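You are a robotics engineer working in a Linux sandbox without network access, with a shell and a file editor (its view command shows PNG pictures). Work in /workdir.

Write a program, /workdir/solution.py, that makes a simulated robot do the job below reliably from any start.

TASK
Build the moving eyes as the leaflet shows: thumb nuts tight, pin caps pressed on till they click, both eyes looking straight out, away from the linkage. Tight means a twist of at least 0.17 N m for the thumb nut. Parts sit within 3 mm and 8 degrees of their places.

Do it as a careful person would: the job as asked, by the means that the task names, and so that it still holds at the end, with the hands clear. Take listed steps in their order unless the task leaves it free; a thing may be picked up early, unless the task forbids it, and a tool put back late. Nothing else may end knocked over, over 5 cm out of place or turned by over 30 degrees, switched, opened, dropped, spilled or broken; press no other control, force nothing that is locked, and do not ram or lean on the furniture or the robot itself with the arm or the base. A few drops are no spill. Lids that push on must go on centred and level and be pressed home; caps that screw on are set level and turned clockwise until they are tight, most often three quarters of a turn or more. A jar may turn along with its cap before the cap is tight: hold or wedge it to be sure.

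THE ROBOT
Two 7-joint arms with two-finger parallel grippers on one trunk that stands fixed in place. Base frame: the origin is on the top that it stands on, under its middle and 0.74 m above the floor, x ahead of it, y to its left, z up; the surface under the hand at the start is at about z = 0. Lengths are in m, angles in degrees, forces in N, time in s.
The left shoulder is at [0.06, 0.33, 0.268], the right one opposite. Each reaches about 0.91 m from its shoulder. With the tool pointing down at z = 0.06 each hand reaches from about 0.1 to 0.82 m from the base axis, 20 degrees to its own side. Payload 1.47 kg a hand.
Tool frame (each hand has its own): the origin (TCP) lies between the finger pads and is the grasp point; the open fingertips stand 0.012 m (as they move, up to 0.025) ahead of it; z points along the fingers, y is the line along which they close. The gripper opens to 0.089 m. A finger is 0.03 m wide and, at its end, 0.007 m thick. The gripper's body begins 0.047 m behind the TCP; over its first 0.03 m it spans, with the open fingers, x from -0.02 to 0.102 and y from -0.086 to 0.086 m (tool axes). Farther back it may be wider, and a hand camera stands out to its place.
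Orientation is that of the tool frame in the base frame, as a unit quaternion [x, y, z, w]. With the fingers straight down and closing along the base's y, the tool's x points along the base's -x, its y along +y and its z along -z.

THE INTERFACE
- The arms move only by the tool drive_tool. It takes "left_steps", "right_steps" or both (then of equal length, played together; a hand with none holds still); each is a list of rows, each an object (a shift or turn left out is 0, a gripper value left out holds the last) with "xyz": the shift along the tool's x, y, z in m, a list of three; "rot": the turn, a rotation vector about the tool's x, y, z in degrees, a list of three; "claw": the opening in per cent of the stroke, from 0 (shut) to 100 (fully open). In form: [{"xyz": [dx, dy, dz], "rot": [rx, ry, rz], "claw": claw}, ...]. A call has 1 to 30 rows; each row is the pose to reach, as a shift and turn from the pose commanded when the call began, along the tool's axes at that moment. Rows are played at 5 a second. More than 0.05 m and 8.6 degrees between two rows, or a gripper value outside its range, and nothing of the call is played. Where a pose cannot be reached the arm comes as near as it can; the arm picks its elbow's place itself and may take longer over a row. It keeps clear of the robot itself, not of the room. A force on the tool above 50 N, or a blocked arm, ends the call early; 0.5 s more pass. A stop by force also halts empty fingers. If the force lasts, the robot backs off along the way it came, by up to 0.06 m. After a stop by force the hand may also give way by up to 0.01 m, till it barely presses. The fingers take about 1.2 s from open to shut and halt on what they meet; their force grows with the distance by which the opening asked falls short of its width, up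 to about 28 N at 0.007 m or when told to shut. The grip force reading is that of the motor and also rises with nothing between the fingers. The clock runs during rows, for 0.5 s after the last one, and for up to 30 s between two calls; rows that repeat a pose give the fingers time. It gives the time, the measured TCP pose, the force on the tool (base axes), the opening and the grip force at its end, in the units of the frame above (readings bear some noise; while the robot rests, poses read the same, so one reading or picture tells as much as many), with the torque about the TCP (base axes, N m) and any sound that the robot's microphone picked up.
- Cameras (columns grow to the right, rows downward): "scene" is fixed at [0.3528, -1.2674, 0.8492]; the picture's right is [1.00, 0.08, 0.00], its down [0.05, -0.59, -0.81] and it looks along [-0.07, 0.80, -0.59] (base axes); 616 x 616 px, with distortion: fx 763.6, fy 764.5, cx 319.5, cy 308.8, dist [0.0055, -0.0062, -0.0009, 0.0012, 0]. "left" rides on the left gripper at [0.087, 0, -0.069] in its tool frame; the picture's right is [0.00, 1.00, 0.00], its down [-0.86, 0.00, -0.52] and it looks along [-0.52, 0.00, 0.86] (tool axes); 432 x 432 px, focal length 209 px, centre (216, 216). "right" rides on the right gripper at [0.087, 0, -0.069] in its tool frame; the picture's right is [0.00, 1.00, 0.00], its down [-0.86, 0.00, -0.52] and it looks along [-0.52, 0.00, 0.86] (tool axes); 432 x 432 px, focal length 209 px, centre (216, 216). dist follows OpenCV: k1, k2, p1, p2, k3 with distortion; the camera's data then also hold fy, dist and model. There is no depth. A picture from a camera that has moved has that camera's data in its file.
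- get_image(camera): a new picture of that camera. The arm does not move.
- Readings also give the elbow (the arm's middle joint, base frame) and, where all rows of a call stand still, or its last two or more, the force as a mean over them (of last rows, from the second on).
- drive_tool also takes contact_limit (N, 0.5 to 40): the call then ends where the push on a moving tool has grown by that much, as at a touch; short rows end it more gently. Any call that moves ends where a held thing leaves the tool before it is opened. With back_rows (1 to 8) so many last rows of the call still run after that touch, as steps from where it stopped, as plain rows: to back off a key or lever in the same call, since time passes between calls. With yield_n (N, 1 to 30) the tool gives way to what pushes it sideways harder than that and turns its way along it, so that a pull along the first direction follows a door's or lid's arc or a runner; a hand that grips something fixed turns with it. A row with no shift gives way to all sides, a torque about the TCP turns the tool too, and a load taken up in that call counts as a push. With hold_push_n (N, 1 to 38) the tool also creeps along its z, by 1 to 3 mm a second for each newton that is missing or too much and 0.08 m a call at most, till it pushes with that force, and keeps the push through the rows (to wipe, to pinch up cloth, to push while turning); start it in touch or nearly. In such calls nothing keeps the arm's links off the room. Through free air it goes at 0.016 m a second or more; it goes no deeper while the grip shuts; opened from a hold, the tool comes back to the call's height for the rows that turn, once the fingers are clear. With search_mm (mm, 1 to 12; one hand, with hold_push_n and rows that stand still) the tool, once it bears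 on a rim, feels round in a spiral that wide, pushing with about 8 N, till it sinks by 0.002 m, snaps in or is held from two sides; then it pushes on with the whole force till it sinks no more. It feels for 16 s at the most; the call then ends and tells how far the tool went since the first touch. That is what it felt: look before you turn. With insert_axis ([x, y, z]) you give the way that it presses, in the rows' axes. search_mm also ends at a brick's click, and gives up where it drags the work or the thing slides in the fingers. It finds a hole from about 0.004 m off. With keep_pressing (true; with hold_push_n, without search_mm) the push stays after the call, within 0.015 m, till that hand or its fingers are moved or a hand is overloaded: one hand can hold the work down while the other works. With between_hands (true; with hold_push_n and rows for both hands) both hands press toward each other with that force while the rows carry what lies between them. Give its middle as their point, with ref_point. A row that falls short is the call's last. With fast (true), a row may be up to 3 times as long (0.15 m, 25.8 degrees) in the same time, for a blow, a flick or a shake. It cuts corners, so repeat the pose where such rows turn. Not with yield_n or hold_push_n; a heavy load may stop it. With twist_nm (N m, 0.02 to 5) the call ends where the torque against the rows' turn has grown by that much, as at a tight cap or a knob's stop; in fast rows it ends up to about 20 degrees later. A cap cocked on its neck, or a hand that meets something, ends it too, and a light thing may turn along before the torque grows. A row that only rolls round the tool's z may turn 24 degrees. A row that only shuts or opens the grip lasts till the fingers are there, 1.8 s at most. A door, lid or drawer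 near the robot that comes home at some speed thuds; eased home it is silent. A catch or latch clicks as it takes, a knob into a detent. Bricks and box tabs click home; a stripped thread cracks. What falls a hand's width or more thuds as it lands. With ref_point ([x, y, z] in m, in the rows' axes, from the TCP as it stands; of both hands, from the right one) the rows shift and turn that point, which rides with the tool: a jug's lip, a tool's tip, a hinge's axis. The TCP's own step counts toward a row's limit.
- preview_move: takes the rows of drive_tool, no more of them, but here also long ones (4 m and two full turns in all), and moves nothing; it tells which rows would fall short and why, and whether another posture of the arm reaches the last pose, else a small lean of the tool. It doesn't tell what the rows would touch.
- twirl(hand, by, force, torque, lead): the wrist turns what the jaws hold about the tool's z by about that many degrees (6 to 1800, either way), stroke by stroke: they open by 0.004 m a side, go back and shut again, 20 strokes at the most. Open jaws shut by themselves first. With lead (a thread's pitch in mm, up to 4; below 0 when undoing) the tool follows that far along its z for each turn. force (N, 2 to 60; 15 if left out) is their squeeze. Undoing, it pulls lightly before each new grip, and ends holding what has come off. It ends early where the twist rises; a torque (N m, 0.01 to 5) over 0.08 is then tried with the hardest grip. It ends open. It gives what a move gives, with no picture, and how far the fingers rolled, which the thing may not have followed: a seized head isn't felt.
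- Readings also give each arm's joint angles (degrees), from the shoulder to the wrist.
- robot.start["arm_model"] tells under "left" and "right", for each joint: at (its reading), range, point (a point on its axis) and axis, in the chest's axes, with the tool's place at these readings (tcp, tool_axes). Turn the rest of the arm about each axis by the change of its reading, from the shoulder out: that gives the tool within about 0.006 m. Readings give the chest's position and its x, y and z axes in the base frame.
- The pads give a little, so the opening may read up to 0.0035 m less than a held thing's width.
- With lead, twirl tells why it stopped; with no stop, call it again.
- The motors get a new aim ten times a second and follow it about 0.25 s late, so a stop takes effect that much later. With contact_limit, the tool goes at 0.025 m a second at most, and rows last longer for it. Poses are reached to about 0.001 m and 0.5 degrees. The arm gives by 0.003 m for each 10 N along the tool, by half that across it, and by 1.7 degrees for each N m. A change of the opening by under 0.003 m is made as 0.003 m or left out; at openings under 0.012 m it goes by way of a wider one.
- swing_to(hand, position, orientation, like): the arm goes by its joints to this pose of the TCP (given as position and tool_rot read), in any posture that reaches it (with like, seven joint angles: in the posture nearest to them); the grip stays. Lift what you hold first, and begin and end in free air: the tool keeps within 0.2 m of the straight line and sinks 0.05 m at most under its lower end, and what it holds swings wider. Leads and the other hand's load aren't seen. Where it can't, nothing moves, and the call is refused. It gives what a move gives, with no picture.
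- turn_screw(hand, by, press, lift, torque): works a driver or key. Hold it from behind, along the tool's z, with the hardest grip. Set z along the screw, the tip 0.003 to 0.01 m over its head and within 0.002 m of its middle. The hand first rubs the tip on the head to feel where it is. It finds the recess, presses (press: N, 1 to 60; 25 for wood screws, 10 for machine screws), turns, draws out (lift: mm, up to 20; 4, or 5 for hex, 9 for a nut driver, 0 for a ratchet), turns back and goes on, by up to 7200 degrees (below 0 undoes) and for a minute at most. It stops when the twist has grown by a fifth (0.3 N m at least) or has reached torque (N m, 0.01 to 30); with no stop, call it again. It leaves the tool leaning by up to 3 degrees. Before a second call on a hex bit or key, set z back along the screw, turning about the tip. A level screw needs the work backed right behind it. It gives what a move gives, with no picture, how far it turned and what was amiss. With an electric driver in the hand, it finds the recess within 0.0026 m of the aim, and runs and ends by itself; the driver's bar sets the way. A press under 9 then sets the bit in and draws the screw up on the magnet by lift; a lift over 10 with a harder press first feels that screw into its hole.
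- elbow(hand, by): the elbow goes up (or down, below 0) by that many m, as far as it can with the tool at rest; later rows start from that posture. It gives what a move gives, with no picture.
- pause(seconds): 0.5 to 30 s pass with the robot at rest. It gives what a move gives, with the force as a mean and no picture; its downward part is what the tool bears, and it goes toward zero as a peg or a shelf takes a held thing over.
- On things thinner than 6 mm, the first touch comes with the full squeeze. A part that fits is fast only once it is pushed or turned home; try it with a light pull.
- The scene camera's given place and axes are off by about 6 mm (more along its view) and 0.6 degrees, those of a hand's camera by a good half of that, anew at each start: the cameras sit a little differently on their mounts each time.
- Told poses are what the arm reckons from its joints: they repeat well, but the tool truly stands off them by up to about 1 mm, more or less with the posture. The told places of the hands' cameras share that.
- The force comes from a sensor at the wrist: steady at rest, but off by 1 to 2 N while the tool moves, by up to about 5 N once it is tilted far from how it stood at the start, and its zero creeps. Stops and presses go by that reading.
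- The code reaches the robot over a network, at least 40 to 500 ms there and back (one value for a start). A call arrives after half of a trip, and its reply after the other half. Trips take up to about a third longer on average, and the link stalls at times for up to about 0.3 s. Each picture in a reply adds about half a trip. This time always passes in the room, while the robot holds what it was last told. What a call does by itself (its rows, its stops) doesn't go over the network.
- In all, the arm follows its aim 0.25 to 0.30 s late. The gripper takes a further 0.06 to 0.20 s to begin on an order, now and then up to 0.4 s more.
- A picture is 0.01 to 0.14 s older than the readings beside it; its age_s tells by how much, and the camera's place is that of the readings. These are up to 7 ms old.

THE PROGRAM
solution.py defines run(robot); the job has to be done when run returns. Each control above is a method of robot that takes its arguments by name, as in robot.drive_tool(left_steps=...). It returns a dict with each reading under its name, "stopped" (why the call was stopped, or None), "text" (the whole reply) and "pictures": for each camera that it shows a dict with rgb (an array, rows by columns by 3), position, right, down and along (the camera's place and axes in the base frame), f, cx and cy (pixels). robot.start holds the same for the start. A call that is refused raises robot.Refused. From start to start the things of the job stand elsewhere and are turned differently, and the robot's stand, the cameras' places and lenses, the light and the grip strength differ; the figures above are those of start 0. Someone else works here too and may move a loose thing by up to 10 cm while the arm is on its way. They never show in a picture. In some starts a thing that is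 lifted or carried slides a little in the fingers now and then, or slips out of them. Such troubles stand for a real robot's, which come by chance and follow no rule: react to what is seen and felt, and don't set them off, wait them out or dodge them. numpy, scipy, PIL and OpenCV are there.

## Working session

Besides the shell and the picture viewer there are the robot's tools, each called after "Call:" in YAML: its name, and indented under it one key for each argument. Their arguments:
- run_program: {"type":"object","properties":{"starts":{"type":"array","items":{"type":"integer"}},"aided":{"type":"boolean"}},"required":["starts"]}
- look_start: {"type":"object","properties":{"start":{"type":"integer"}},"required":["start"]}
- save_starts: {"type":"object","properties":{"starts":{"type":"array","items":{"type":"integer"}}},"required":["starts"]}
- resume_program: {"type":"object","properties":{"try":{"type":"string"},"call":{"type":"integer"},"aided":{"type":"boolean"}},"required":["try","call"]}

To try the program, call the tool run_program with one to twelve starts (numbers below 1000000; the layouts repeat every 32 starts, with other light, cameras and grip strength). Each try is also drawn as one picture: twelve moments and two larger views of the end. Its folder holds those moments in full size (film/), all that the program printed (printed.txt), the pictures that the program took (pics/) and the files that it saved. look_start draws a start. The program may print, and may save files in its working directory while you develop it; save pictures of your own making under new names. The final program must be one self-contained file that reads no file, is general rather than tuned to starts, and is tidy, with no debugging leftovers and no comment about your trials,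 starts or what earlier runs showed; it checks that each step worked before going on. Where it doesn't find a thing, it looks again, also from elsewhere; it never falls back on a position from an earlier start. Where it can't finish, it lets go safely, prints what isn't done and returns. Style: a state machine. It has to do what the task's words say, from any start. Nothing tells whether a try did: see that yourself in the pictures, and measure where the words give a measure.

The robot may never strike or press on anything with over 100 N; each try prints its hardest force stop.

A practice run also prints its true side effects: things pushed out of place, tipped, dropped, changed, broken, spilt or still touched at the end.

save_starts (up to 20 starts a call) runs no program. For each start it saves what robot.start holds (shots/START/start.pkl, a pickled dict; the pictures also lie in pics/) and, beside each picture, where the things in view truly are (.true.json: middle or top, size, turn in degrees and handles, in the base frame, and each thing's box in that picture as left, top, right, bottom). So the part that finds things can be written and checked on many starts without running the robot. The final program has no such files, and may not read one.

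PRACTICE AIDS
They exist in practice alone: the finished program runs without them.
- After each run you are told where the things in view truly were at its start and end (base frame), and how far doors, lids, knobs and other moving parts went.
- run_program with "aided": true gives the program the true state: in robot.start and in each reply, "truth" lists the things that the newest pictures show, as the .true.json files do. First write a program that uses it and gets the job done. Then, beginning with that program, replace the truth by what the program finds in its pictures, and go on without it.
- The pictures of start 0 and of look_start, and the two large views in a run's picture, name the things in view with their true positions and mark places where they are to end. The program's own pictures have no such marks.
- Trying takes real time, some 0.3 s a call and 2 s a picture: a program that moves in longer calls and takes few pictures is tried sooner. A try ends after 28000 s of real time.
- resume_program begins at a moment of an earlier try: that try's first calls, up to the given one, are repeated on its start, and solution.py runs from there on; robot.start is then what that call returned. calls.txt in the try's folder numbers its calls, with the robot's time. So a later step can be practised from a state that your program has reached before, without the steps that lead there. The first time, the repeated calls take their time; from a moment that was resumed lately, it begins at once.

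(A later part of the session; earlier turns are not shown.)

```bash
cd /workdir && cat src/a_base.py src/b_arm.py src/c_shapes.py
```

```text
"""Builds the eye mechanism of the leaflet with a two-armed robot."""
import contextlib
import dataclasses
import enum
import functools
import itertools
import math

import cv2
import numpy as np
from scipy import ndimage
from scipy.optimize import least_squares
from scipy.spatial import ConvexHull
from scipy.spatial.transform import Rotation

MM = 0.001
HANDS = ("left", "right")
UP = np.array([0.0, 0.0, 1.0])


# ---------------------------------------------------------------- poses (4 x 4 matrices)

def unit(v):
    v = np.asarray(v, float)
    return v / max(np.linalg.norm(v), 1e-12)


def wrap(angle, period=360.0):
    """The angle in degrees, brought within half a period of zero."""
    return (angle + period / 2) % period - period / 2


def rotation(vector):
    """The matrix of a rotation vector in radians."""
    return cv2.Rodrigues(np.asarray(vector, float))[0]


def pose(position=(0, 0, 0), axes=None):
    T = np.eye(4)
    T[:3, 3] = position
    if axes is not None:
        T[:3, :3] = axes
    return T


def flat(x=0.0, y=0.0, z=0.0, yaw=0.0):
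    """An upright pose, turned by yaw degrees."""
    return pose((x, y, z), rotation(UP * math.radians(yaw)))


def turned(x=0.0, y=0.0, z=0.0):
    """A pure turn by a rotation vector in degrees."""
    return pose(axes=rotation(np.radians([x, y, z])))


def inverse(T):
    return pose(-T[:3, :3].T @ T[:3, 3], T[:3, :3].T)


def carry(T, points):
    return np.asarray(points, float) @ T[:3, :3].T + T[:3, 3]


def raised(T, height):
    return flat(z=height) @ T


def yaw_of(T):
    return math.degrees(math.atan2(T[1, 0], T[0, 0]))


def tilt_of(T):
    return math.degrees(math.acos(np.clip(T[2, 2], -1, 1)))


def difference(A, B):
    """Shift (m) and rotation vector (degrees) from A to B, in the axes of A."""
    D = inverse(A) @ B
    return D[:3, 3], Rotation.from_matrix(D[:3, :3]).as_rotvec(degrees=True)


def apart(A, B):
    """Distance (m) and angle (degrees) between two poses."""
    shift, turn = difference(A, B)
    return float(np.linalg.norm(shift)), float(np.linalg.norm(turn))


def nudge(step):
    """The pose of a small step: three shifts, then a rotation vector in radians."""
    return pose(step[:3], rotation(step[3:]))


DOWN = pose(axes=np.diag([-1.0, 1.0, -1.0]))


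def downward(x, y, z, yaw=0.0):
    """A tool pose with the fingers straight down; the hand's camera looks toward yaw."""
    return flat(x, y, z, yaw) @ DOWN


# ---------------------------------------------------------------- arm kinematics

POLE = (np.array([[-0.018, 0, 0.11], [-0.034, 0, 0.15], [-0.05, 0, 0.19], [-0.064, 0, 0.24], [-0.074, 0, 0.29],
                  [-0.08, 0, 0.34], [-0.09, 0, 0.42], [-0.1, 0, 0.5], [-0.11, 0, 0.58]]),
        np.array([0.022, 0.025, 0.028, 0.03, 0.03, 0.03, 0.03, 0.03, 0.03]))


def gap_between(first, second):
    """The least gap between two sets of spheres, each given as (centres, radii)."""
    distances = np.linalg.norm(first[0][:, None] - second[0][None], axis=2)
    return float((distances - first[1][:, None] - second[1][None]).min())


class Kinematics:
    """One arm's joint chain, from the model that the robot tells."""

    def __init__(self, model, chest):
        self.reading = np.array(model["at"], float)
        self.limits = np.array(model["range"], float)
        self.points = carry(chest, model["point"])
        self.axes = np.array([unit(a) for a in model["axis"]]) @ chest[:3, :3].T
        axes = Rotation.from_matrix(np.array(model["tool_axes"]).T).as_matrix()
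        self.tool = chest @ pose(model["tcp"], axes)
        self.shoulder = self.points[0]
        self.sense = float(np.sign(self.axes[0][2]))

    def chain(self, joints):
        """The tool's pose and each joint's point and axis at these angles."""
        T, points, axes = np.eye(4), [], []
        for point, axis, angle in zip(self.points, self.axes, np.radians(joints - self.reading)):
            points.append(T[:3, :3] @ point + T[:3, 3])
            axes.append(T[:3, :3] @ axis)
            R = rotation(axis * angle)
            T = T @ pose(point - R @ point, R)
        return T @ self.tool, np.array(points), np.array(axes)

    def polar(self, point):
        """Distance and bearing (degrees) of a point from the arm's base."""
        dx, dy = np.asarray(point)[:2] - self.shoulder[:2]
        return math.hypot(dx, dy), math.degrees(math.atan2(dy, dx))

    def solve(self, target):
        """Joint angles for a tool pose with the elbow upright; None out of reach."""
        bearing = self.polar(carry(target, (0, 0, -0.25)))[1]
        joints = np.array([bearing * self.sense, 15, 0, 115, 0, 50, 0.0])
        T, _, axes = self.chain(joints)
        joints[6] = math.degrees(math.atan2(np.cross(T[:3, 0], target[:3, 0]) @ axes[6], T[:3, 0] @ target[:3, 0]))
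        joints = self.track(joints, target, free=(0, 1, 3, 4, 5, 6), steps=25)
        if joints is not None:
            joints[6] = wrap(joints[6])
        return joints

    def track(self, joints, target, free=range(7), steps=8):
        """The joint angles that reach a pose by the least motion; None out of reach."""
        joints, free = np.array(joints, float), list(free)
        for _ in range(steps):
            T, points, axes = self.chain(joints)
            turn = cv2.Rodrigues(target[:3, :3] @ T[:3, :3].T)[0][:, 0]
            error = np.r_[target[:3, 3] - T[:3, 3], 0.3 * turn]
            if np.abs(error).max() < MM:
                return joints
            J = np.hstack([np.cross(axes, T[:3, 3] - points), 0.3 * axes])[free].T
            step = np.degrees(J.T @ np.linalg.solve(J @ J.T + 1e-4 * np.eye(6), error))
            joints[free] += step * min(1.0, 25 / np.abs(step).max())
        return None

    def slack(self, joints):
        """Degrees left to a stretched elbow or to a limit of any joint but the last."""
        room = np.minimum(joints - self.limits[:, 0], self.limits[:, 1] - joints)
        return min(room[:6].min(), joints[3] - 24)

    def spheres(self, joints):
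        """The arm as two sets of spheres: base to elbow, and forearm to fingertips."""
        T, p, axes = self.chain(joints)
        foot, shoulder, elbow, wrist = self.shoulder * [1, 1, 0], p[0], p[3], p[4]
        bend = wrist + axes[4] * ((elbow - wrist) @ axes[4])
        inner = [(foot + UP * z, 0.055) for z in (0.02, 0.08, 0.14, 0.2)]
        inner += [(shoulder, 0.065), (shoulder + 0.055 * axes[1], 0.055), (elbow, 0.085)]
        inner += [(shoulder + k * (p[2] - shoulder), 0.06) for k in (0.3, 0.55, 0.8)]
        outer = [(bend + k * (wrist - bend), 0.055) for k in (0.2, 0.4, 0.6, 0.8)] + [(wrist, 0.07)]
        hand = (((0, 0, -0.25), 0.05), ((0, 0, -0.19), 0.047), ((0, 0, -0.13), 0.055), ((0, 0.025, -0.07), 0.04),
                ((0, -0.025, -0.07), 0.04), ((0, 0, -0.02), 0.033), ((0, 0, 0.008), 0.025),
                ((0.094, 0, -0.084), 0.027), ((-0.045, 0, -0.1), 0.028))
        outer += [(carry(T, point), radius) for point, radius in hand]
        return [(np.array([c for c, _ in part]), np.array([r for _, r in part])) for part in (inner, outer)]


# ---------------------------------------------------------------- shapes (sizes in mm)

EDGE_SPACING = 1.37 * MM


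def circle(x, y, radius, sides=24):
    a = np.arange(sides) * 2 * np.pi / sides
    return np.c_[x + radius * np.cos(a), y + radius * np.sin(a)]


def rectangle(x0, x1, y0, y1, corner=0.0):
    if not corner:
        return np.array([[x0, y0], [x1, y0], [x1, y1], [x0, y1]], float)
    c = corner
    return np.array([[x0 + c, y0], [x1 - c, y0], [x1, y0 + c], [x1, y1 - c],
                     [x1 - c, y1], [x0 + c, y1], [x0, y1 - c], [x0, y0 + c]], float)


def level(outline, z):
    return np.c_[outline, np.full(len(outline), float(z))] * MM


def edge(a, b, normal, other, weight=1.0, sharp=True, spacing=EDGE_SPACING):
    """Samples along an edge between two faces: point, step, both normals, weight, sharpness."""
    count = max(1, math.ceil(np.linalg.norm(b - a) / spacing))
    step = (b - a) / count
    points = a + (np.arange(count)[:, None] + 0.5) * step
    return np.c_[points, np.tile(np.r_[step, normal, other, weight, sharp], (count, 1))]


def mark(ring, normal=UP, weight=1.0):
    """A closed line drawn on a face, as the rim of a hole."""
    return np.vstack([edge(a, b, normal, normal, weight) for a, b in zip(ring, np.roll(ring, -1, 0))])


class Prism:
    """A convex upright prism; top, side and foot weigh how well those edges show."""

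    def __init__(self, outline, z0, z1, top=1.0, side=1.0, foot=0.6, spacing=EDGE_SPACING):
        low, high = level(outline, z0), level(outline, z1)
        along = np.roll(low, -1, 0) - low
        normals = np.cross(along, UP) / np.linalg.norm(along, axis=1)[:, None]
        self.corners = np.vstack([low, high])
        self.planes = np.vstack([np.c_[normals, (normals * low).sum(1)], [*UP, z1 * MM], [*-UP, -z0 * MM]])
        edges = []
        for i, normal in enumerate(normals):
            j = (i + 1) % len(low)
            edges += [edge(high[i], high[j], normal, UP, top, True, spacing),
                      edge(low[i], low[j], normal, -UP, foot, True, spacing),
                      edge(low[j], high[j], normal, normals[j], side, normal @ normals[j] < 0.5, spacing)]
        self.edges = np.vstack(edges)


def box(x0, x1, y0, y1, z0, z1, corner=0.0, **weights):
    return Prism(rectangle(x0, x1, y0, y1, corner), z0, z1, **weights)


def cylinder(x, y, radius, z0, z1, **weights):
    return Prism(circle(x, y, radius, 32 if radius > 5 else 12), z0, z1, **weights)


class Hull:
    """The convex hull of some points; none of its edges are looked for."""

    def __init__(self, points):
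        self.corners = np.array(points, float) * MM
        self.planes = np.unique(ConvexHull(self.corners).equations.round(6), axis=0) * [1, 1, 1, -1]
        self.edges = np.zeros((0, 14))


class Ball(Hull):
    """A sphere about the z axis, cut off flat at z = 0."""

    def __init__(self, height, radius):
        super().__init__(np.vstack([level(circle(0, 0, radius * math.cos(a), 14), max(0.0, height + radius * math.sin(a)))
                                    for a in np.radians([-45, -22, 0, 22, 45, 67, 85])]) / MM)
        self.centre, self.radius = UP * height * MM, radius * MM

    def limb(self, eye):
        """Edge samples on the outline as it is seen from the eye."""
        sight = eye - self.centre
        toward, sine = unit(sight), min(self.radius / np.linalg.norm(sight), 0.99)
        u = unit(np.cross(toward, [0.3, 0.5, 0.1]))
        v = np.cross(toward, u)
        a = np.arange(72)[:, None] * np.pi / 36
        radius = self.radius * math.sqrt(1 - sine ** 2)
        points = self.centre + toward * self.radius * sine + radius * (np.cos(a) * u + np.sin(a) * v)
        steps = radius * np.pi / 36 * (np.cos(a) * v - np.sin(a) * u)
        samples = np.c_[points, steps, np.tile(np.r_[toward, -toward, 1, 1], (72, 1))]
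        return samples[points[:, 2] > MM]


class Shape:
    """A rigid thing made of convex solids, with the edges that a camera can see."""

    def __init__(self, solids, marks=()):
        self.solids = solids
        edges = np.vstack([s.edges for s in solids] + list(marks))
        self.edges = edges[edges[:, 12] > 0]
        self.corners = np.vstack([s.corners for s in solids])
        self.spheres = []
        for solid in solids:
            centre = (solid.corners.min(0) + solid.corners.max(0)) / 2
            self.spheres.append((centre, np.linalg.norm(solid.corners - centre, axis=1).max()))

    def samples(self, eye):
        """The edge samples that face the eye (given in the shape's frame)."""
        return np.vstack([self.edges] + [s.limb(eye) for s in self.solids if isinstance(s, Ball)])

    def facing(self, samples, eye):
        sight = eye - samples[:, :3]
        first, second = (sight * samples[:, 6:9]).sum(1) > 0, (sight * samples[:, 9:12]).sum(1) > 0
        return np.where(samples[:, 13] > 0, first | second, first ^ second)

    def hides(self, eye, points, margin):
        """Which points lie behind or within the solids, grown by the margin."""
        rays = points - eye
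        units = rays / np.linalg.norm(rays, axis=1)[:, None]
        hidden = np.zeros(len(points), bool)
        for solid, (centre, radius) in zip(self.solids, self.spheres):
            offset = centre - eye
            near = np.flatnonzero(offset @ offset - (units @ offset) ** 2 < (radius + 2 * abs(margin)) ** 2)
            if len(near):
                room = solid.planes[:, 3] + margin - solid.planes[:, :3] @ eye
                speed = rays[near] @ solid.planes[:, :3].T + 1e-12
                when = room / speed
                enter = np.where(speed < 0, when, 0).max(1)
                leave = np.where(speed > 0, when, 1).min(1)
                hidden[near] |= enter < np.minimum(leave, 1)
        return hidden

    def distance(self, points):
        """How far each point lies outside the shape (a lower bound; below 0 inside)."""
        return np.min([(points @ s.planes[:, :3].T - s.planes[:, 3]).max(1) for s in self.solids], axis=0)
```

```bash
cd /workdir && cat src/d_models.py
```

```text
# ---------------------------------------------------------------- the hand and the foot of the camera pole

POLE_FOOT = (Shape([cylinder(-3, 0, 54, 0, 42), box(-40, 45, -30, 30, 42, 72), box(-110, 70, -25, 25, 72, 96)]), np.eye(4))


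def finger_reach(width):
    """How far the fingertips stand ahead of the TCP at an opening."""
    return float(np.interp(width, np.array([0, 15, 28, 40, 60, 75, 89]) * MM,
                           np.array([24.4, 25.2, 25.0, 24.1, 21.2, 17.5, 12.3]) * MM))


@functools.lru_cache(maxsize=None)
def finger_shape(width):
    """The fingers and their links in the tool's frame, at an opening in mm."""
    tip, inner = finger_reach(width * MM) / MM, width / 2
    solids = []
    for side in (1, -1):
        for x, y0, y1, z0, z1 in ((16.5, -0.3, 8.5, tip - 14, tip + 1), (16.5, -0.3, 13, tip - 42, tip - 12),
                                  (16, 0, 23, tip - 62, tip - 38), (12, 0, 50, tip - 85, tip - 52)):
            solids.append(box(-x, x, *sorted((side * (inner + y0), side * (inner + y1))), z0, z1, spacing=1))
    return Shape(solids)


@functools.lru_cache(maxsize=None)
def hand_points(width):
    """Points all over the edges of the gripper, its camera and the wrist, in the tool's frame."""
    boxes = [(-26, 26, -53, 53, -90, -45), (-37, 37, -53, 53, -160, -90), (72, 115, -18, 18, -105, -60),
             (30, 90, -7, 7, -135, -90), (-62, -30, -20, 20, -125, -78)]
    solids = [box(*sizes, spacing=10 * MM) for sizes in boxes]
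    solids.append(Prism(circle(0, 0, 47, 12), -295, -160, spacing=15 * MM))
    for solid in finger_shape(width).solids:
        low, high = solid.corners.min(0) / MM, solid.corners.max(0) / MM
        solids.append(box(low[0], high[0], low[1], high[1], low[2], high[2], spacing=8 * MM))
    return np.vstack([s.edges[:, :3] for s in solids] + [s.corners for s in solids])


# ---------------------------------------------------------------- the kit (sizes in mm)

PLATE_TOP = 9
PIVOTS = ((-72.5, -56.5), (7.5, -56.5))
STUDS = ((85.5, 8.5), (85.5, 68.5))
CRADLE = (61.5, 38.5)
SHAFT_X, CRANK_THROW, LEVER_HALF = -24, 13, 22.5


def plate_shape():
    top, walls = PLATE_TOP, ((20, 23, 21, 56), (20, 43, 21, 24), (20, 43, 53, 56),
                             (100, 103, 21, 56), (76.5, 103, 21, 24), (76.5, 103, 53, 56))
    return Shape([box(-112.5, 112.5, -86.5, 86.5, 4, top, side=0.3, foot=0.2), box(-95.3, 30.4, -18.45, -6.6, top, 27),
                  box(-104.6, -32.9, 43.8, 79.4, top, 27, top=0.5, side=0.3, foot=0.3),
                  *(box(*wall, top, 16.3, top=0.6, side=0.3, foot=0.3) for wall in walls),
                  *(cylinder(*pivot, 3, top, 43.5, top=0.5, foot=0.3) for pivot in PIVOTS),
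                  *(cylinder(*stud, 3, top, 46.5, top=0.5, foot=0.3) for stud in STUDS)])


def pin(x, z0, z1):
    return cylinder(x, 0, 2.45, z0, z1 - 0.7, foot=0.4)


def hole(x, radius, z):
    return mark(level(circle(x, 0, radius, 16), z))


def bar(spacing, width, radius, *extras):
    """A flat bar with a hole at each end."""
    half = (spacing + width) / 2
    return Shape([box(-half, half, -width / 2, width / 2, 0, 8, corner=2), *extras],
                 [hole(side * spacing / 2, radius, 8) for side in (1, -1)])


def eye_ring(x, radius):
    return mark(np.insert(circle(0, 14.3, radius), 0, x, axis=1) * MM, np.array([1.0, 0, 0]), 1.5)


@dataclasses.dataclass(eq=False)
class Kind:
    """A kind of part, upright in a frame at the middle of its foot."""
    name: str
    count: int
    shape: Shape
    paint: tuple            # its two tints, and its least and most lightness, against the table's
    width: float            # between the fingers
    tips: float             # height of the fingertips over its foot
    entry: float            # how far it goes down over its pins or into its seat
    like: tuple = (0,)      # turns after which it is the same
    round: bool = False     # it can be gripped from any side
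    holds: tuple = (0,)     # where along x it can be gripped
    proud: float = 0.0      # how far over its place it stops until it is screwed or pressed home

    @property
    def height(self):
        return self.shape.corners[:, 2].max()

    @property
    def radius(self):
        return np.linalg.norm(self.shape.corners[:, :2], axis=1).max()


ANY_TURN = tuple(range(0, 360, 15))
PLATE = plate_shape()
MOTOR = Kind("gear motor", 1, Shape([
    box(-38, 8, -13.8, 13.8, 0, 22), box(8, 38, -13.3, 13.3, 0, 21, corner=2, top=0.5, side=0.5),
    cylinder(SHAFT_X, 0, 8.7, 22, 24, top=0.3, side=0, foot=0.1),
    box(SHAFT_X - 3.8, SHAFT_X + 3.8, -2.7, 2.7, 24, 32.5, foot=0.3)]), (0.07, 0.26, -0.5, 0.8), 28, 9.5, 8, holds=(-4,))
STRAP = Kind("motor strap", 1, bar(60, 18, 3.7), (0, -0.01, -0.3, 1.5), 18, 1.8, 16, like=(0, 180))
NUT = Kind("thumb nut", 2, Shape([cylinder(0, 0, 12.45, 4.8, 13.2), cylinder(0, 0, 6, 0, 4.8, top=0, side=0, foot=0)],
                                 [hole(0, 3, 13.2)]), (0.11, 0.4, -0.9, 1.2), 24.8, 4.5, 10, like=ANY_TURN, round=True, proud=8.5)
SPACER = Kind("spacer", 2, Shape([cylinder(0, 0, 9, 0, 18)], [hole(0, 3.9, 18)]), (0.01, 0.04, -0.1, 0.9), 18, 5, 35, like=ANY_TURN, round=True)
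LEVER = Kind("eye lever", 2, Shape([box(-31.5, 31.5, -9, 9, 0, 10, corner=2.5), box(-29.5, -15.5, -7, 7, 10, 19),
                                    pin(LEVER_HALF, 10, 26)]), (-0.14, -0.28, -0.6, 0.4), 18, 1.8, 17, holds=(-8,))
CRANK = Kind("crank wheel", 1, Shape([cylinder(0, 0, 19, 0, 11.8), pin(CRANK_THROW, 11.8, 28)]), (0.32, 0.4, -0.5, 0.5), 38, 1.8, 9, round=True)
TIE = Kind("tie bar", 1, bar(80, 16, 3.2, pin(0, 8, 24)), (0.38, 0.24, -0.6, 0.4), 16, 1.8, 16, like=(0, 180))
LINK = Kind("link", 1, bar(79.2, 14, 3.1), (-0.27, 0.08, -0.5, 0.4), 14, 1.8, 16, like=(0, 180), holds=(20, -20))
CAP = Kind("pin cap", 4, Shape([cylinder(0, 0, 6.95, 0, 11, top=0.5), cylinder(0, 0, 5.1, 11, 13, side=0, foot=0)]),
           (0, 0, -1.5, -0.15), 14, 6, 8, like=ANY_TURN, round=True, proud=1.8)
EYE = Kind("eyeball", 2, Shape([Ball(14.3, 20)], [eye_ring(17.1, 10.9), eye_ring(19.8, 4.65)]), (0.01, 0.05, 0.05, 0.9), 40, 6, 9, round=True)
KINDS = (MOTOR, STRAP, NUT, SPACER, LEVER, CRANK, TIE, LINK, CAP, EYE)


@dataclasses.dataclass(eq=False)
class Step:
    """A part's place: on one point, or across two, each given as (what bears it, x, y) in that thing's frame."""
    name: str
    kind: Kind
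    z: float
    points: list
    turn: float = 0.0       # against what bears it


STEPS = (
    Step("motor", MOTOR, 9, [("plate", *CRADLE)]),
    Step("strap", STRAP, 31, [("plate", *stud) for stud in STUDS]),
    Step("first nut", NUT, 37, [("plate", *STUDS[0])]),
    Step("second nut", NUT, 37, [("plate", *STUDS[1])]),
    Step("first spacer", SPACER, 9, [("plate", *PIVOTS[0])]),
    Step("second spacer", SPACER, 9, [("plate", *PIVOTS[1])]),
    Step("first lever", LEVER, 27, [("plate", PIVOTS[0][0], PIVOTS[0][1] + LEVER_HALF)], 90),
    Step("second lever", LEVER, 27, [("plate", PIVOTS[1][0], PIVOTS[1][1] + LEVER_HALF)], 90),
    Step("crank", CRANK, 33, [("motor", SHAFT_X, 0)], -90),
    Step("tie bar", TIE, 37, [("first lever", LEVER_HALF, 0), ("second lever", LEVER_HALF, 0)]),
    Step("link", LINK, 45, [("tie bar", 0, 0), ("crank", CRANK_THROW, 0)]),
    Step("first lever's cap", CAP, 45.3, [("first lever", LEVER_HALF, 0)]),
    Step("second lever's cap", CAP, 45.3, [("second lever", LEVER_HALF, 0)]),
    Step("tie bar's cap", CAP, 53.3, [("tie bar", 0, 0)]),
    Step("crank's cap", CAP, 53.3, [("crank", CRANK_THROW, 0)]),
    Step("first eye", EYE, 37, [("first lever", -LEVER_HALF, 0)], 180),
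    Step("second eye", EYE, 37, [("second lever", -LEVER_HALF, 0)], 180),
)
```

```bash
cd /workdir && cat src/e_vision.py src/f_room.py src/g_rig.py
```

```text
# ---------------------------------------------------------------- pictures and edge fitting

GRIPPER_ROW = 352
EDGE_CONTRAST = 0.035


def grown(mask, pixels):
    disc = cv2.getStructuringElement(cv2.MORPH_ELLIPSE, (2 * pixels + 1,) * 2)
    return cv2.dilate(mask.astype(np.uint8), disc) > 0


class View:
    """A picture from a hand camera, with the camera's pose and what the fingers hide."""

    def __init__(self, picture, hand, tool, mount, width, robot):
        self.rgb = picture["rgb"]
        self.f, self.centre = picture["f"], np.array([picture["cx"], picture["cy"]]) - 0.5
        self.hand, self.tool, self.mount, self.width, self.robot = hand, tool, mount, width, robot
        red, green, blue = np.log(self.rgb.astype(np.float32) + 20).transpose(2, 0, 1)
        light = cv2.GaussianBlur((red + green + blue) / 3, (0, 0), 0.6)
        tints = cv2.GaussianBlur(np.dstack([0.6 * (red - green), 0.6 * ((red + green) / 2 - blue)]), (0, 0), 0.8)
        self.colour = np.dstack([light, tints])

    @property
    def camera(self):
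        return self.tool @ self.mount

    @property
    def eye(self):
        return self.camera[:3, 3]

    def pixels(self, local):
        """Pixels of points in the camera's frame."""
        return self.centre + self.f * local[..., :2] / np.maximum(local[..., 2:], 1e-3)

    def project(self, points):
        return self.pixels(carry(inverse(self.camera), points))

    def rays(self, pixels):
        xy = (np.asarray(pixels, float) - self.centre) / self.f
        return np.concatenate([xy, np.ones_like(xy[..., :1])], -1) @ self.camera[:3, :3].T

    def on_level(self, pixels, z):
        rays = self.rays(pixels)
        return self.eye + rays * ((z - self.eye[2]) / np.minimum(rays[..., 2:], -1e-3))

    def inside(self, pixels, border=3):
        u, v = pixels[..., 0], pixels[..., 1]
        return (u > border) & (v > border) & (u < self.rgb.shape[1] - 1 - border) & (v < GRIPPER_ROW)

    def sample(self, image, pixels):
        pixels = np.asarray(pixels, np.float32)
        rows = pixels.reshape(-1, pixels.shape[-2], 2)
        values = cv2.remap(image, rows, None, cv2.INTER_LINEAR, borderMode=cv2.BORDER_REPLICATE)
        return values.reshape(pixels.shape[:-1] + image.shape[2:])

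    def slopes(self):
        """Per pixel, the colour gradient's square: along columns less along rows, mixed term, and sum."""
        dx = cv2.Sobel(self.colour, cv2.CV_32F, 1, 0, scale=1 / 8)
        dy = cv2.Sobel(self.colour, cv2.CV_32F, 0, 1, scale=1 / 8)
        return np.dstack([(dx * dx - dy * dy).sum(2), 2 * (dx * dy).sum(2), (dx * dx + dy * dy).sum(2)])

    def grain(self):
        """Per pixel, the edge's direction as cosine and sine of twice its angle, scaled by its clearness."""
        slopes = cv2.GaussianBlur(self.slopes, (0, 0), 0.8)
        return slopes[..., :2] / (slopes[..., 2:] + EDGE_CONTRAST ** 2)

    def cover(self, shape, T, grow=0):
        """A mask of the pixels that a shape covers, grown by so many pixels."""
        mask = np.zeros(self.rgb.shape[:2], np.uint8)
        for solid in shape.solids:
            local = carry(inverse(self.camera) @ T, solid.corners)
            if local[:, 2].min() < 0.01:
                front, back = local[local[:, 2] > 0.01], local[local[:, 2] <= 0.01]
                cuts = [a + (b - a) * (a[2] - 0.01) / (a[2] - b[2]) for a in front for b in back]
                local = np.vstack([front, *cuts])
            if len(local):
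                cv2.fillConvexPoly(mask, cv2.convexHull(np.round(self.pixels(local) * 4).astype(np.int32)), 1, shift=2)
        return grown(mask, grow)

    def blocked(self):
        """A mask of the pixels that the robot itself may cover."""
        rows, columns = np.mgrid[:self.rgb.shape[0]:2, :self.rgb.shape[1]:2]
        rays = self.rays(np.dstack([columns, rows]))
        rays /= np.linalg.norm(rays, axis=2, keepdims=True)
        offsets = self.robot[0] - self.eye
        along = rays @ offsets.T
        hit = ((along > 0) & ((offsets ** 2).sum(1) - along ** 2 < (self.robot[1] + 4 * MM) ** 2)).any(2)
        mask = cv2.resize((hit | (rows >= GRIPPER_ROW)).astype(np.uint8), self.rgb.shape[1::-1], interpolation=cv2.INTER_NEAREST)
        return (mask > 0) | self.cover(finger_shape(round(self.width / MM)), self.tool, 3) | self.cover(*POLE_FOOT, 2)

    def unhidden(self, points, others=()):
        """Which points are in the picture and not behind the fingers or the other (shape, pose)s."""
        seen = self.inside(self.project(points))
        for shape, T in [(finger_shape(round(self.width / MM)), self.tool), *others]:
            back = inverse(T)
            if seen.any():
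                seen[seen] = ~shape.hides(carry(back, self.eye), carry(back, points[seen]), 0.3 * MM)
        return seen


def visible_edges(view, shape, T, others=()):
    """The edge samples of a shape at pose T that show in a view."""
    eye = carry(inverse(T), view.eye)
    samples = shape.samples(eye)
    samples = samples[shape.facing(samples, eye)]
    samples = samples[view.unhidden(carry(T, samples[:, :3]), others)]
    return samples[~shape.hides(eye, samples[:, :3], -0.12 * MM)]


def edge_geometry(view, samples, T):
    """Camera-frame points, pixels, unit normals in the picture and weights of edge samples."""
    to_camera = inverse(view.camera) @ T
    local = carry(to_camera, samples[:, :3])
    pixels = view.pixels(local)
    along = view.pixels(local + samples[:, 3:6] @ to_camera[:3, :3].T) - pixels
    length = np.linalg.norm(along, axis=1) + 1e-9
    normals = np.c_[-along[:, 1], along[:, 0]] / length[:, None]
    return local, pixels, normals, samples[:, 12] * np.minimum(length / 3, 1.0)


def match_edges(view, samples, T, reach):
    """Looks across each edge for the picture's edge.

    Returns the offsets in pixels, their rates by a step of the shape and by a step of the
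    camera, each sample's weight, and how clearly its edge showed (0 to 1).
    """
    local, pixels, normals, weights = edge_geometry(view, samples, T)
    offsets = np.arange(-reach - 1.0, reach + 1.01, 0.5)
    across = pixels[:, None] + offsets[:, None] * normals[:, None]
    aside = np.c_[normals[:, 1], -normals[:, 0]][:, None]
    profile = sum(view.sample(view.colour, across + k * aside) for k in (-1, 0, 1)) / 3
    slope = np.linalg.norm(profile[:, 2:] - profile[:, :-2], axis=2)
    before, here, after = slope[:, :-2], slope[:, 1:-1], slope[:, 2:]
    clear = here ** 2 / (here ** 2 + EDGE_CONTRAST ** 2) * ((here >= before) & (here > after))
    best = (clear * np.exp(-(offsets[2:-2] / (reach + 0.5)) ** 2)).argmax(1)
    pick = np.arange(len(best)), best
    bend = np.minimum(before[pick] - 2 * here[pick] + after[pick], -1e-9)
    found = offsets[2:-2][best] + np.clip(0.25 * (before[pick] - after[pick]) / bend, -0.25, 0.25)
    rate = np.c_[normals, -(normals * local[:, :2]).sum(1) / local[:, 2]] * (view.f / local[:, 2:])
    own = rate @ (inverse(view.camera) @ T)[:3, :3]
    by_shape = np.c_[own, np.cross(samples[:, :3], own)]
    by_camera = -np.c_[rate, np.cross(local, rate)]
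    return found, by_shape, by_camera, weights, clear[pick]


def robust(offsets, reach):
    return 1 / (1 + (offsets / max(0.45, 0.3 * reach)) ** 2) ** 2


def spread(x, y, z, roll, pitch, yaw):
    """Standard deviations of a pose, from mm and degrees."""
    return np.r_[np.array([x, y, z]) * MM, np.radians([roll, pitch, yaw])]


def step_between(A, B):
    shift, turn = difference(A, B)
    return np.r_[shift, np.radians(turn)]


def fit(views, shape, guess, sigma, others=(), reaches=(4, 3, 2, 2, 1.5, 1.5), prior=None):
    """Refines a pose by the edges in the views; returns it and the share of edges found."""
    T, prior, support = guess, guess if prior is None else prior, 0.0
    for count, reach in enumerate(reaches):
        if count in (0, 2):
            samples = [visible_edges(view, shape, T, others) for view in views]
        normal = np.diag(1 / sigma ** 2)
        pull = -normal @ step_between(prior, T)
        found = total = 0.0
        for view, seen in zip(views, samples):
            if len(seen):
                offsets, J, _, weights, clear = match_edges(view, seen, T, reach)
                w = weights * clear * robust(offsets, reach)
                normal += (J.T * w) @ J
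                pull += (J.T * w) @ offsets
                found += (weights * clear * np.exp(-(offsets / 1.2) ** 2)).sum()
                total += weights.sum()
        T = T @ nudge(np.linalg.solve(normal, pull))
        support = found / (total + 1.0)
    return T, support


def sweep(views, shape, T, span, step, turns=(0,), others=()):
    """Tries a pose at level shifts within a span and at some turns; returns the best and its score."""
    ticks = np.arange(-round(span / step), round(span / step) + 1) * step
    shifts = np.array([(x, y, 0) for x in ticks for y in ticks])
    best = T, -1.0
    for turn in turns:
        posed = flat(*T[:3, 3], turn) @ pose(axes=T[:3, :3])
        scores, total = np.zeros(len(shifts)), 3.0
        for view in views:
            samples = visible_edges(view, shape, posed, others)
            samples = samples[::1 + len(samples) // 400]
            if len(samples):
                local, _, (nx, ny), weights = (part.T if k == 2 else part for k, part in enumerate(edge_geometry(view, samples, posed)))
                grain = view.sample(view.grain, view.pixels(local + (shifts @ view.camera[:3, :3])[:, None]))
                scores += grain[..., 0] @ (weights * (nx * nx - ny * ny)) + grain[..., 1] @ (weights * 2 * nx * ny)
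                total += weights.sum()
        if scores.max() / total > best[1]:
            best = pose(shifts[scores.argmax()]) @ posed, scores.max() / total
    return best


# ---------------------------------------------------------------- the room

BOARD_LEAN = 61.0


def corner_points(views):
    """Points in space at the corners of the first view's picture, by matching in the others."""
    first = views[0]
    grey = first.colour[..., 0]
    rows, columns = np.mgrid[:grey.shape[0], :grey.shape[1]]
    far = first.eye + 0.4 * first.rays(np.dstack([columns, rows])[::4, ::4].reshape(-1, 2))
    free = first.unhidden(far).reshape(grey[::4, ::4].shape).astype(np.uint8)
    free = cv2.erode(cv2.resize(free, grey.shape[::-1], interpolation=cv2.INTER_NEAREST), np.ones((13, 13), np.uint8))
    corners = cv2.goodFeaturesToTrack(grey, 500, 0.003, 5, mask=free, blockSize=5)
    if corners is None:
        return np.zeros((0, 3))
    corners = corners[:, 0]
    patches = corners[:, None] + np.mgrid[-4:5, -4:5].reshape(2, -1).T

    def normalised(values):
        values = values - values.mean(-1, keepdims=True)
        return values / np.sqrt((values ** 2).sum(-1, keepdims=True) + 0.01)

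    wanted, rays = normalised(first.sample(grey, patches)), first.rays(patches)
    depths = 1 / np.linspace(1 / 0.75, 1 / 0.11, 200)
    likeness = np.array([np.min([(wanted * normalised(view.sample(view.colour[..., 0].copy(),
                                                                   view.project(first.eye + depth * rays)))).sum(1)
                                 for view in views[1:]], axis=0) for depth in depths])
    best = likeness.argmax(0)
    rival = np.where(np.abs(np.arange(len(depths))[:, None] - best) > 12, likeness, -1).max(0)
    good = (likeness.max(0) > 0.85) & (likeness.max(0) > rival + 0.1)
    points = first.eye + depths[best, None] * first.rays(corners)
    return points[good & (points[:, 2] > 0.025) & (points[:, 2] < 0.27)]


def leaning_plane(points, yaws, tolerance):
    """The floor frame of the plane that the leaflets lean in (y points behind them), and how many points lie in it."""
    best = None, 0
    for yaw in yaws if len(points) else ():
        behind = carry(flat(yaw=yaw), (0, 1, 0))
        feet = np.sort(points @ behind - points[:, 2] / math.tan(math.radians(BOARD_LEAN)))
        counts = np.searchsorted(feet, feet + 2 * tolerance) - np.arange(len(feet))
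        first, count = counts.argmax(), counts.max()
        if count > best[1]:
            best = flat(*(behind * feet[first:first + count].mean()), yaw=yaw), count
    return best


BOARD_HEIGHT = 305
WALL_BEHIND = 185


def board_shape(start, end):
    """A leaflet from start to end (mm) along its foot, with its stand, in the floor frame."""
    run, rise = BOARD_HEIGHT * math.cos(math.radians(BOARD_LEAN)), BOARD_HEIGHT * math.sin(math.radians(BOARD_LEAN))
    return Shape([Hull([(x, y, z) for x in (start, end) for y, z in ((-2, 0), (run, rise + 2), (run + 3, rise), (run + 3, 0))])])


def wall_shape():
    return Shape([Hull(list(itertools.product((-2000, 2000), (WALL_BEHIND, 1000), (0, 2000))))])


# ---------------------------------------------------------------- the robot

STROKE = 0.089
NOMINAL_MOUNT = pose((0.0867, 0, -0.0694), np.array([[0, 1, 0], unit([-0.856, 0, -0.517]), unit([-0.517, 0, 0.856])]).T)


class Trouble(Exception):
    """A step did not go as planned; the job takes stock and tries again."""


class NoWay(Trouble):
    """A hand cannot be brought to a pose."""


def other(hand):
    return HANDS[1 - HANDS.index(hand)]


def between(A, B, step=0.04, turn=8.0):
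    """Evenly spaced poses from after A to B."""
    shift, vector = difference(A, B)
    count = max(1, math.ceil(np.linalg.norm(shift) / step), math.ceil(np.linalg.norm(vector) / turn))
    return [A @ nudge(np.r_[shift, np.radians(vector)] * k / count) for k in range(1, count + 1)]


class Rig:
    """The robot's controls, in terms of poses in the base frame."""

    def __init__(self, robot):
        self.robot, self.state = robot, robot.start
        chest = pose(robot.start["chest position"], np.array(robot.start["chest axes"]).T)
        self.arms = {hand: Kinematics(robot.start["arm_model"][hand], chest) for hand in HANDS}
        self.mounts = {hand: NOMINAL_MOUNT for hand in HANDS}

    def tool(self, hand):
        return pose(self.state[hand + "_position"], Rotation.from_quat(self.state[hand + "_tool_rot"]).as_matrix())

    def joints(self, hand):
        return np.array(self.state[hand + "_joint angles"], float)

    def width(self, hand):
        return self.state[hand + "_grip_width"]

    def force(self, hand):
        return np.array(self.state[hand + "_ft_force"], float)

    def call(self, control, **arguments):
        try:
            self.state = getattr(self.robot, control)(**arguments)
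        except self.robot.Refused as refusal:
            raise Trouble(f"{control} was refused: {refusal}") from refusal
        return self.state

    def rows(self, hand, poses):
        """Rows for drive_tool, with turns that run on evenly past half a round."""
        tool, rows, last = self.tool(hand), [], np.zeros(3)
        for T in poses:
            shift, turn = difference(tool, T)
            last = min(turn, turn - 360 * unit(turn), key=lambda vector: np.linalg.norm(vector - last))
            rows.append({"xyz": shift.tolist(), "rot": last.tolist()})
        return rows

    def drive(self, hand, rows, **options):
        return self.call("drive_tool", **{hand + "_steps": rows}, **options)

    def follow(self, hand, poses, rest=2):
        """Moves through free air along closely spaced poses and comes to rest at the last."""
        for first in range(0, len(poses), 19):
            part = poses[first:first + 19]
            path = between(self.tool(hand), part[0], 0.048, 8.4) + part[1:]
            rows = self.rows(hand, path + part[-1:] * (rest if first + 19 >= len(poses) else 0))
            reply = self.drive(hand, rows[:30])
            distance, angle = apart(self.tool(hand), part[-1])
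            if reply["stopped"] or distance > 0.012 or angle > 4:
                raise Trouble(f"the {hand} hand did not get there: {reply['stopped'] or 'out of reach'}")

    def line(self, hand, T, step=0.04, rest=2):
        self.follow(hand, between(self.tool(hand), T, step), rest)

    def in_reach(self, hand, poses):
        """Asks the robot whether it could move along these poses from where it stands."""
        keep = np.unique(np.linspace(0, len(poses) - 1, 30).round().astype(int))
        try:
            reply = self.robot.preview_move(**{hand + "_steps": self.rows(hand, [poses[k] for k in keep])})
        except self.robot.Refused:
            return False
        return "fall short" not in reply["text"]

    def grip(self, hand, width):
        return self.drive(hand, [{"claw": float(np.clip(100 * width / STROKE, 0, 100))}])

    def view_of(self, hand, picture):
        axes = Rotation.from_matrix(np.array([picture[name] for name in ("right", "down", "along")]).T).as_matrix()
        tool = pose(self.tool(hand)[:3, 3], axes @ NOMINAL_MOUNT[:3, :3].T)
        return View(picture, hand, tool, self.mounts[hand], self.width(hand), self.spheres(without=hand))

    def look(self, hand):
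        return self.view_of(hand, self.robot.get_image(camera=hand)["pictures"][hand])

    def spheres(self, without):
        """The whole robot as spheres, but for the forearm and gripper of one hand."""
        parts = [POLE, *self.arms[other(without)].spheres(self.joints(other(without))),
                 self.arms[without].spheres(self.joints(without))[0]]
        return tuple(np.concatenate(column) for column in zip(*parts))
```

```bash
cd /workdir && cat src/h_motion.py src/i_find.py
```

```text
# ---------------------------------------------------------------- free-air motion

LAST_JOINT_ROOM = 12
VIA_HEIGHTS = (0.0, 0.09, 0.125, 0.17, 0.24, 0.33)


def joined(*sets):
    """Several sets of spheres as one."""
    return tuple(np.concatenate(column) for column in zip(*sets))


def thinned(corners, step=0.044, turn=8.0):
    """The way through these corners, in as few poses as the limits of a row allow."""
    dense = [T for a, b in zip(corners, corners[1:]) for T in between(a, b, step / 4, turn / 4)]
    poses = [corners[0]]
    for T, after in zip(dense, dense[1:]):
        distance, angle = apart(poses[-1], after)
        if distance > step or angle > turn:
            poses.append(T)
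    return poses[1:] + [corners[-1]]


def hand_gap(T, width, things, load=()):
    """The least gap between a hand at pose T, with the points of its load, and some (shape, pose)s."""
    points = carry(T, np.vstack([hand_points(round(width / MM)), np.reshape(load, (-1, 3))]))
    low, high = points.min(0) - 0.05, points.max(0) + 0.05
    gap = 0.05
    for shape, place in things:
        corners = carry(place, shape.corners)
        if (corners.max(0) > low).all() and (corners.min(0) < high).all():
            near = points[points[:, 2] < corners[:, 2].max() + gap]
            gap = min(gap, shape.distance(carry(inverse(place), near)).min(initial=1.0))
    return gap


class Mover:
    """Plans and drives ways that keep a hand, its load and its arm off what stands around."""

    def __init__(self, rig):
        self.rig = rig
        self.room = []
        self.clutter = []
        self.loads = {hand: np.zeros((0, 3)) for hand in HANDS}

    def standing(self, hand):
        return joined(POLE, *self.rig.arms[hand].spheres(self.rig.joints(hand)))

    def column(self, hand):
        """The parts of an arm that cannot get out of the way, and the camera pole."""
        centres, radii = self.rig.arms[hand].spheres(self.rig.joints(hand))[0]
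        return joined(POLE, (centres[:5], radii[:5]))

    def arm_gap(self, hand, joints, rival):
        """The least gap between an arm and the room, itself and a rival set of spheres."""
        inner, outer = self.rig.arms[hand].spheres(joints)
        gaps = [gap_between((inner[0][:6], inner[1][:6]), (outer[0][3:], outer[1][3:])),
                gap_between(joined(inner, outer), rival)]
        centres, radii = np.vstack([inner[0][6:], outer[0][:6]]), np.r_[inner[1][6:], outer[1][:6]]
        gaps += [(shape.distance(carry(inverse(place), centres)) - radii).min() for shape, place in self.room]
        return min(gaps)

    def ease(self, hand, T):
        """How easily the arm takes a pose: from 1 down to 0, and 0 where it cannot."""
        arm = self.rig.arms[hand]
        joints = arm.solve(T)
        if joints is None:
            return 0.0
        spare = arm.limits[6, 1] - abs(joints[6]) - LAST_JOINT_ROOM
        gap = self.arm_gap(hand, joints, self.column(other(hand)))
        return float(np.clip(min(arm.slack(joints) / 20, spare / 25, gap / 0.04), 0, 1))

    def via(self, hand, T, height, drawn):
        """The pose lifted to a height and, if drawn, brought to an easy distance from the arm's base."""
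        radius, bearing = self.rig.arms[hand].polar(carry(T, (0, 0, -0.25)))
        shift = np.clip(radius, 0.34, 0.52) - radius if drawn else 0.0
        bearing = math.radians(bearing)
        return flat(shift * math.cos(bearing), shift * math.sin(bearing), max(0.0, height - T[2, 3])) @ T

    def sweep(self, hand, first, last, radius):
        """Poses from first to last by an even turn of the joints, at midway that far out if a radius is given."""
        arm = self.rig.arms[hand]
        stations = [arm.track(self.rig.joints(hand), first, steps=20), arm.solve(last)]
        if stations[0] is None or stations[1] is None:
            return None
        if radius:
            halfway = (stations[0] + stations[1]) / 2
            middle = arm.chain(halfway)[0]
            middle[:3, 3] = carry(flat(*arm.shoulder[:2], max(first[2, 3], last[2, 3]), arm.polar(middle[:3, 3])[1]),
                                  (radius, 0, 0))
            stations.insert(1, arm.track(halfway, middle, steps=20))
            if stations[1] is None:
                return None
        poses = []
        for a, b in zip(stations, stations[1:]):
            count = math.ceil(max(abs(b - a)[[0, 2, 6]].sum() / 12, abs(b - a).max() / 6, 1))
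            poses += [arm.chain(a + (b - a) * k / count)[0] for k in range(1, count + 1)]
        return poses

    def ways(self, hand, goal):
        """Yields ways to the goal as lists of poses, the direct and low ones first."""
        start = self.rig.tool(hand)
        distance, angle = apart(start, goal)
        if distance < 0.15 and angle < 100:
            yield between(start, goal)
        lowest = min(start[2, 3], goal[2, 3])
        for height in sorted({max(height, lowest) for height in VIA_HEIGHTS}):
            for drawn, radius, lift in ((False, 0, 0), (False, 0.3, 0), (False, 0.42, 0), (True, 0, 0), (True, 0.3, 0),
                                        (True, 0, 0.07), (True, 0.3, 0.07), (True, 0.42, 0.07)):
                first, last = self.via(hand, start, height, drawn), self.via(hand, goal, height, drawn)
                poses = self.sweep(hand, first, last, radius) if height > lowest or not lift else None
                if poses:
                    up, down = (raised(T, min(lift, via[2, 3] - T[2, 3])) for T, via in ((start, first), (goal, last)))
                    yield thinned([start, up, first, *poses, down, goal])

    def rehearse(self, hand, poses, rival):
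        """The arm's joint angles along a way; None if it is out of reach or comes too near something."""
        arm, course = self.rig.arms[hand], [self.rig.joints(hand)]
        width, load, ends = self.rig.width(hand), self.loads[hand], (self.rig.tool(hand), poses[-1])
        groups = [(things, margin, np.array([hand_gap(T, width, things, load) for T in ends]))
                  for things, margin in ((self.room, 0.022), (self.clutter, 0.015))]
        slack, gap = min(0.0, arm.slack(course[0]) - 1), min(0.0, self.arm_gap(hand, course[0], rival) - 2 * MM)
        for T in poses:
            joints = arm.track(course[-1], T)
            if joints is None or arm.slack(joints) < slack or abs(joints[6]) > arm.limits[6, 1] - 1:
                return None
            away = np.array([apart(T, end)[0] for end in ends])
            if self.arm_gap(hand, joints, rival) < gap or any(
                    hand_gap(T, width, things, load) < min(margin, *(0.7 * gaps + 0.03 * away - MM))
                    for things, margin, gaps in groups):
                return None
            course.append(joints)
        return course

    def travel(self, hand, goal, alone=False):
        """Takes the hand to a pose through free air; unless alone, the other arm makes room first."""
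        rival = self.standing(other(hand)) if alone else self.column(other(hand))
        for attempt in range(2):
            tries = 0
            for poses in self.ways(hand, goal):
                course = self.rehearse(hand, poses, rival)
                if course is None:
                    continue
                if (alone or self.make_room(hand, course)) and (len(poses) < 3 or self.rig.in_reach(hand, poses)):
                    self.rig.follow(hand, poses)
                    self.raise_elbow(hand, 0.07)
                    return
                tries += 1
                if tries > 4:
                    break
            if attempt or not self.raise_elbow(hand, 0.02):
                raise NoWay(f"the {hand} hand has no way to {np.round(goal[:3, 3], 3)}")

    def make_room(self, hand, course):
        """Moves the other arm aside if it stands near this arm's course; tells whether the course is free."""
        swept = joined(*[part for joints in course[::2] + course[-1:] for part in self.rig.arms[hand].spheres(joints)])
        idle, arm = other(hand), self.rig.arms[other(hand)]
        gap = gap_between(joined(*arm.spheres(self.rig.joints(idle))), swept)
        if gap > 0.05:
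            return True
        options = []
        for T, spheres in self.waiting_poses(idle):
            room = gap_between(spheres, swept)
            if room > max(gap + 0.015, 0.01):
                options.append((min(room, 0.15) + 0.2 * min(abs(T[1, 3]), 0.55) - 0.1 * T[0, 3], T))
        for _, T in sorted(options, key=lambda option: -option[0])[:4]:
            try:
                self.travel(idle, T, alone=True)
                return True
            except NoWay:
                continue
        return gap > 0.005

    def waiting_poses(self, hand):
        """Yields folded, high poses of an arm, from facing inward round to where the room stops it."""
        arm, side = self.rig.arms[hand], 1 if hand == "left" else -1
        for height in (0.36, 0.52):
            for bearing in side * np.arange(-60, 101, 15):
                T = flat(*arm.shoulder[:2], 0, bearing) @ downward(0.29, 0, height, 180)
                joints = arm.solve(T)
                if hand_gap(T, STROKE, self.room) < 0.03 or self.arm_gap(hand, joints, POLE) < 0.005:
                    if side * bearing > -40:
                        break
                else:
                    yield T, joined(*arm.spheres(joints))

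    def raise_elbow(self, hand, allowed):
        """Brings an elbow that has drifted aside by more than allowed back upright; tells whether it did."""
        arm = self.rig.arms[hand]
        upright = arm.solve(self.rig.tool(hand))
        if upright is None:
            return False
        if np.linalg.norm(arm.chain(upright)[1][3] - arm.chain(self.rig.joints(hand))[1][3]) < allowed:
            return False
        try:
            self.rig.call("elbow", hand=hand, by=0.25)
        except Trouble:
            return False
        return True


# ---------------------------------------------------------------- finding the plate

ON_TABLE = spread(4, 4, 0.01, 0.01, 0.01, 5)


def table_grid(step, x0=-0.1, x1=0.9, y0=-0.7, y1=0.7, z=0.0):
    """Points over the table as an array of rows (y), columns (x) and coordinates."""
    x, y = np.meshgrid(np.arange(x0, x1, step), np.arange(y0, y1, step))
    return np.dstack([x, y, np.full_like(x, z)])


def visible_share(view, T, room=()):
    """How much of the plate at pose T lies in a view's open part."""
    points = carry(T, table_grid(0.02, -0.11, 0.115, -0.08, 0.085, PLATE_TOP * MM).reshape(-1, 3))
    seen = view.unhidden(points, room) & (view.sample(view.blocked.astype(np.uint8), view.project(points)) == 0)
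    return seen.mean()


def plate_guesses(view, room):
    """The poses at which the outline of the plate's top best matches a view."""
    step = 4 * MM
    grid = table_grid(step, z=PLATE_TOP * MM)
    pixels = view.project(grid)
    hidden = np.any([view.blocked] + [view.cover(*thing) for thing in room], axis=0)
    usable = view.inside(pixels) & (view.sample(hidden.astype(np.uint8), pixels) == 0)
    usable &= np.linalg.norm(grid - view.eye, axis=2) < 0.65
    colour = view.sample(cv2.GaussianBlur(view.colour, (0, 0), 0.8), pixels)
    dx, dy = (cv2.Sobel(colour, cv2.CV_32F, k, 1 - k, scale=1 / 8) for k in (1, 0))
    scale = ~grown(~usable, 1) / ((dx * dx + dy * dy).sum(2) + EDGE_CONTRAST ** 2)
    fields = [cv2.GaussianBlur((part.sum(2) * scale).astype(np.float32), (0, 0), 0.8) for part in (dx * dx - dy * dy, 2 * dx * dy)]
    outline = mark(level(rectangle(-112.5, 112.5, -86.5, 86.5), 0))
    guesses = []
    for yaw in range(0, 180, 3):
        cells = np.round(carry(flat(yaw=yaw), outline[:, :3]) / step).astype(int) + 37
        angles = 2 * (np.arctan2(outline[:, 4], outline[:, 3]) + math.radians(yaw + 90))
        scores = 0
        for field, values in zip(fields, (np.cos(angles), np.sin(angles))):
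            kernel = np.zeros((75, 75), np.float32)
            np.add.at(kernel, (cells[:, 1], cells[:, 0]), values)
            scores = scores + cv2.filter2D(field, -1, kernel, borderType=cv2.BORDER_CONSTANT)
        peak = np.unravel_index(scores.argmax(), scores.shape)
        guesses.append((scores[peak], flat(*grid[peak][:2], 0, yaw)))
    chosen = []
    for _, T in sorted(guesses, key=lambda guess: -guess[0]):
        if len(chosen) < 3 and all(apart(T, U)[0] > 0.02 or apart(T, U)[1] > 12 for U in chosen):
            chosen.append(T)
    return chosen


def find_plate(view, room, fitted=()):
    """The plate's pose from one view, or None; the fitted parts are given in its frame."""
    best, score = None, 0.55
    for guess, turn in itertools.product(plate_guesses(view, room), (0, 180)):
        if visible_share(view, guess, room) > 0.55:
            T = guess @ turned(z=turn)
            others = [*room, *((part.kind.shape, T @ part.pose) for part in fitted)]
            T, _ = sweep([view], PLATE, T, 6 * MM, 2 * MM, (-2, 0, 2), others)
            T, support = fit([view], PLATE, T, spread(4, 4, 3, 0.3, 0.3, 3), others)
            if support > score:
                best, score = flat(*T[:2, 3], 0, yaw_of(T)), support
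    return best


def calibrate(views, plate, room):
    """The camera's mount and the plate's pose that fit views from several sides; with the least support."""
    sigma = np.r_[spread(20, 20, 0.01, 0.01, 0.01, 5), spread(6, 6, 6, 0.7, 0.7, 0.7)]
    seen = []
    for view in views:
        T, _ = sweep([view], PLATE, plate, 15 * MM, 1.5 * MM, (-2, 0, 2), room)
        seen.append(fit([view], PLATE, T, spread(5, 5, 5, 0.5, 0.5, 3), room, (5, 4, 3, 3, 2, 2, 1.5))[0])

    def misfit(step):
        moved = [view.camera @ nudge(step[6:]) @ inverse(view.camera) @ T for view, T in zip(views, seen)]
        errors = [step_between(plate @ nudge(step[:6]), T) / spread(0.4, 0.4, 0.6, 0.3, 0.3, 0.15) for T in moved]
        return np.concatenate(errors + [step / sigma])

    step = least_squares(misfit, np.zeros(12), x_scale=sigma, loss="soft_l1").x
    plate, mount = plate @ nudge(step[:6]), views[0].mount @ nudge(step[6:])
    for reach in (3, 2, 2, 1.5, 1.5, 1.5):
        normal, pull, supports = np.diag(1 / sigma ** 2), np.zeros(12), []
        for view in views:
            view.mount = mount
            offsets, by_plate, by_camera, weights, clear = match_edges(view, visible_edges(view, PLATE, plate, room), plate, reach)
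            J, w = np.c_[by_plate, by_camera], weights * clear * robust(offsets, reach)
            normal, pull = normal + (J.T * w) @ J, pull + (J.T * w) @ offsets
            supports.append((weights * clear * np.exp(-(offsets / 1.2) ** 2)).sum() / weights.sum())
        step = np.linalg.solve(normal, pull)
        plate, mount = plate @ nudge(step[:6]), mount @ nudge(step[6:])
    return mount, flat(*plate[:2, 3], 0, yaw_of(plate)), min(supports)
```

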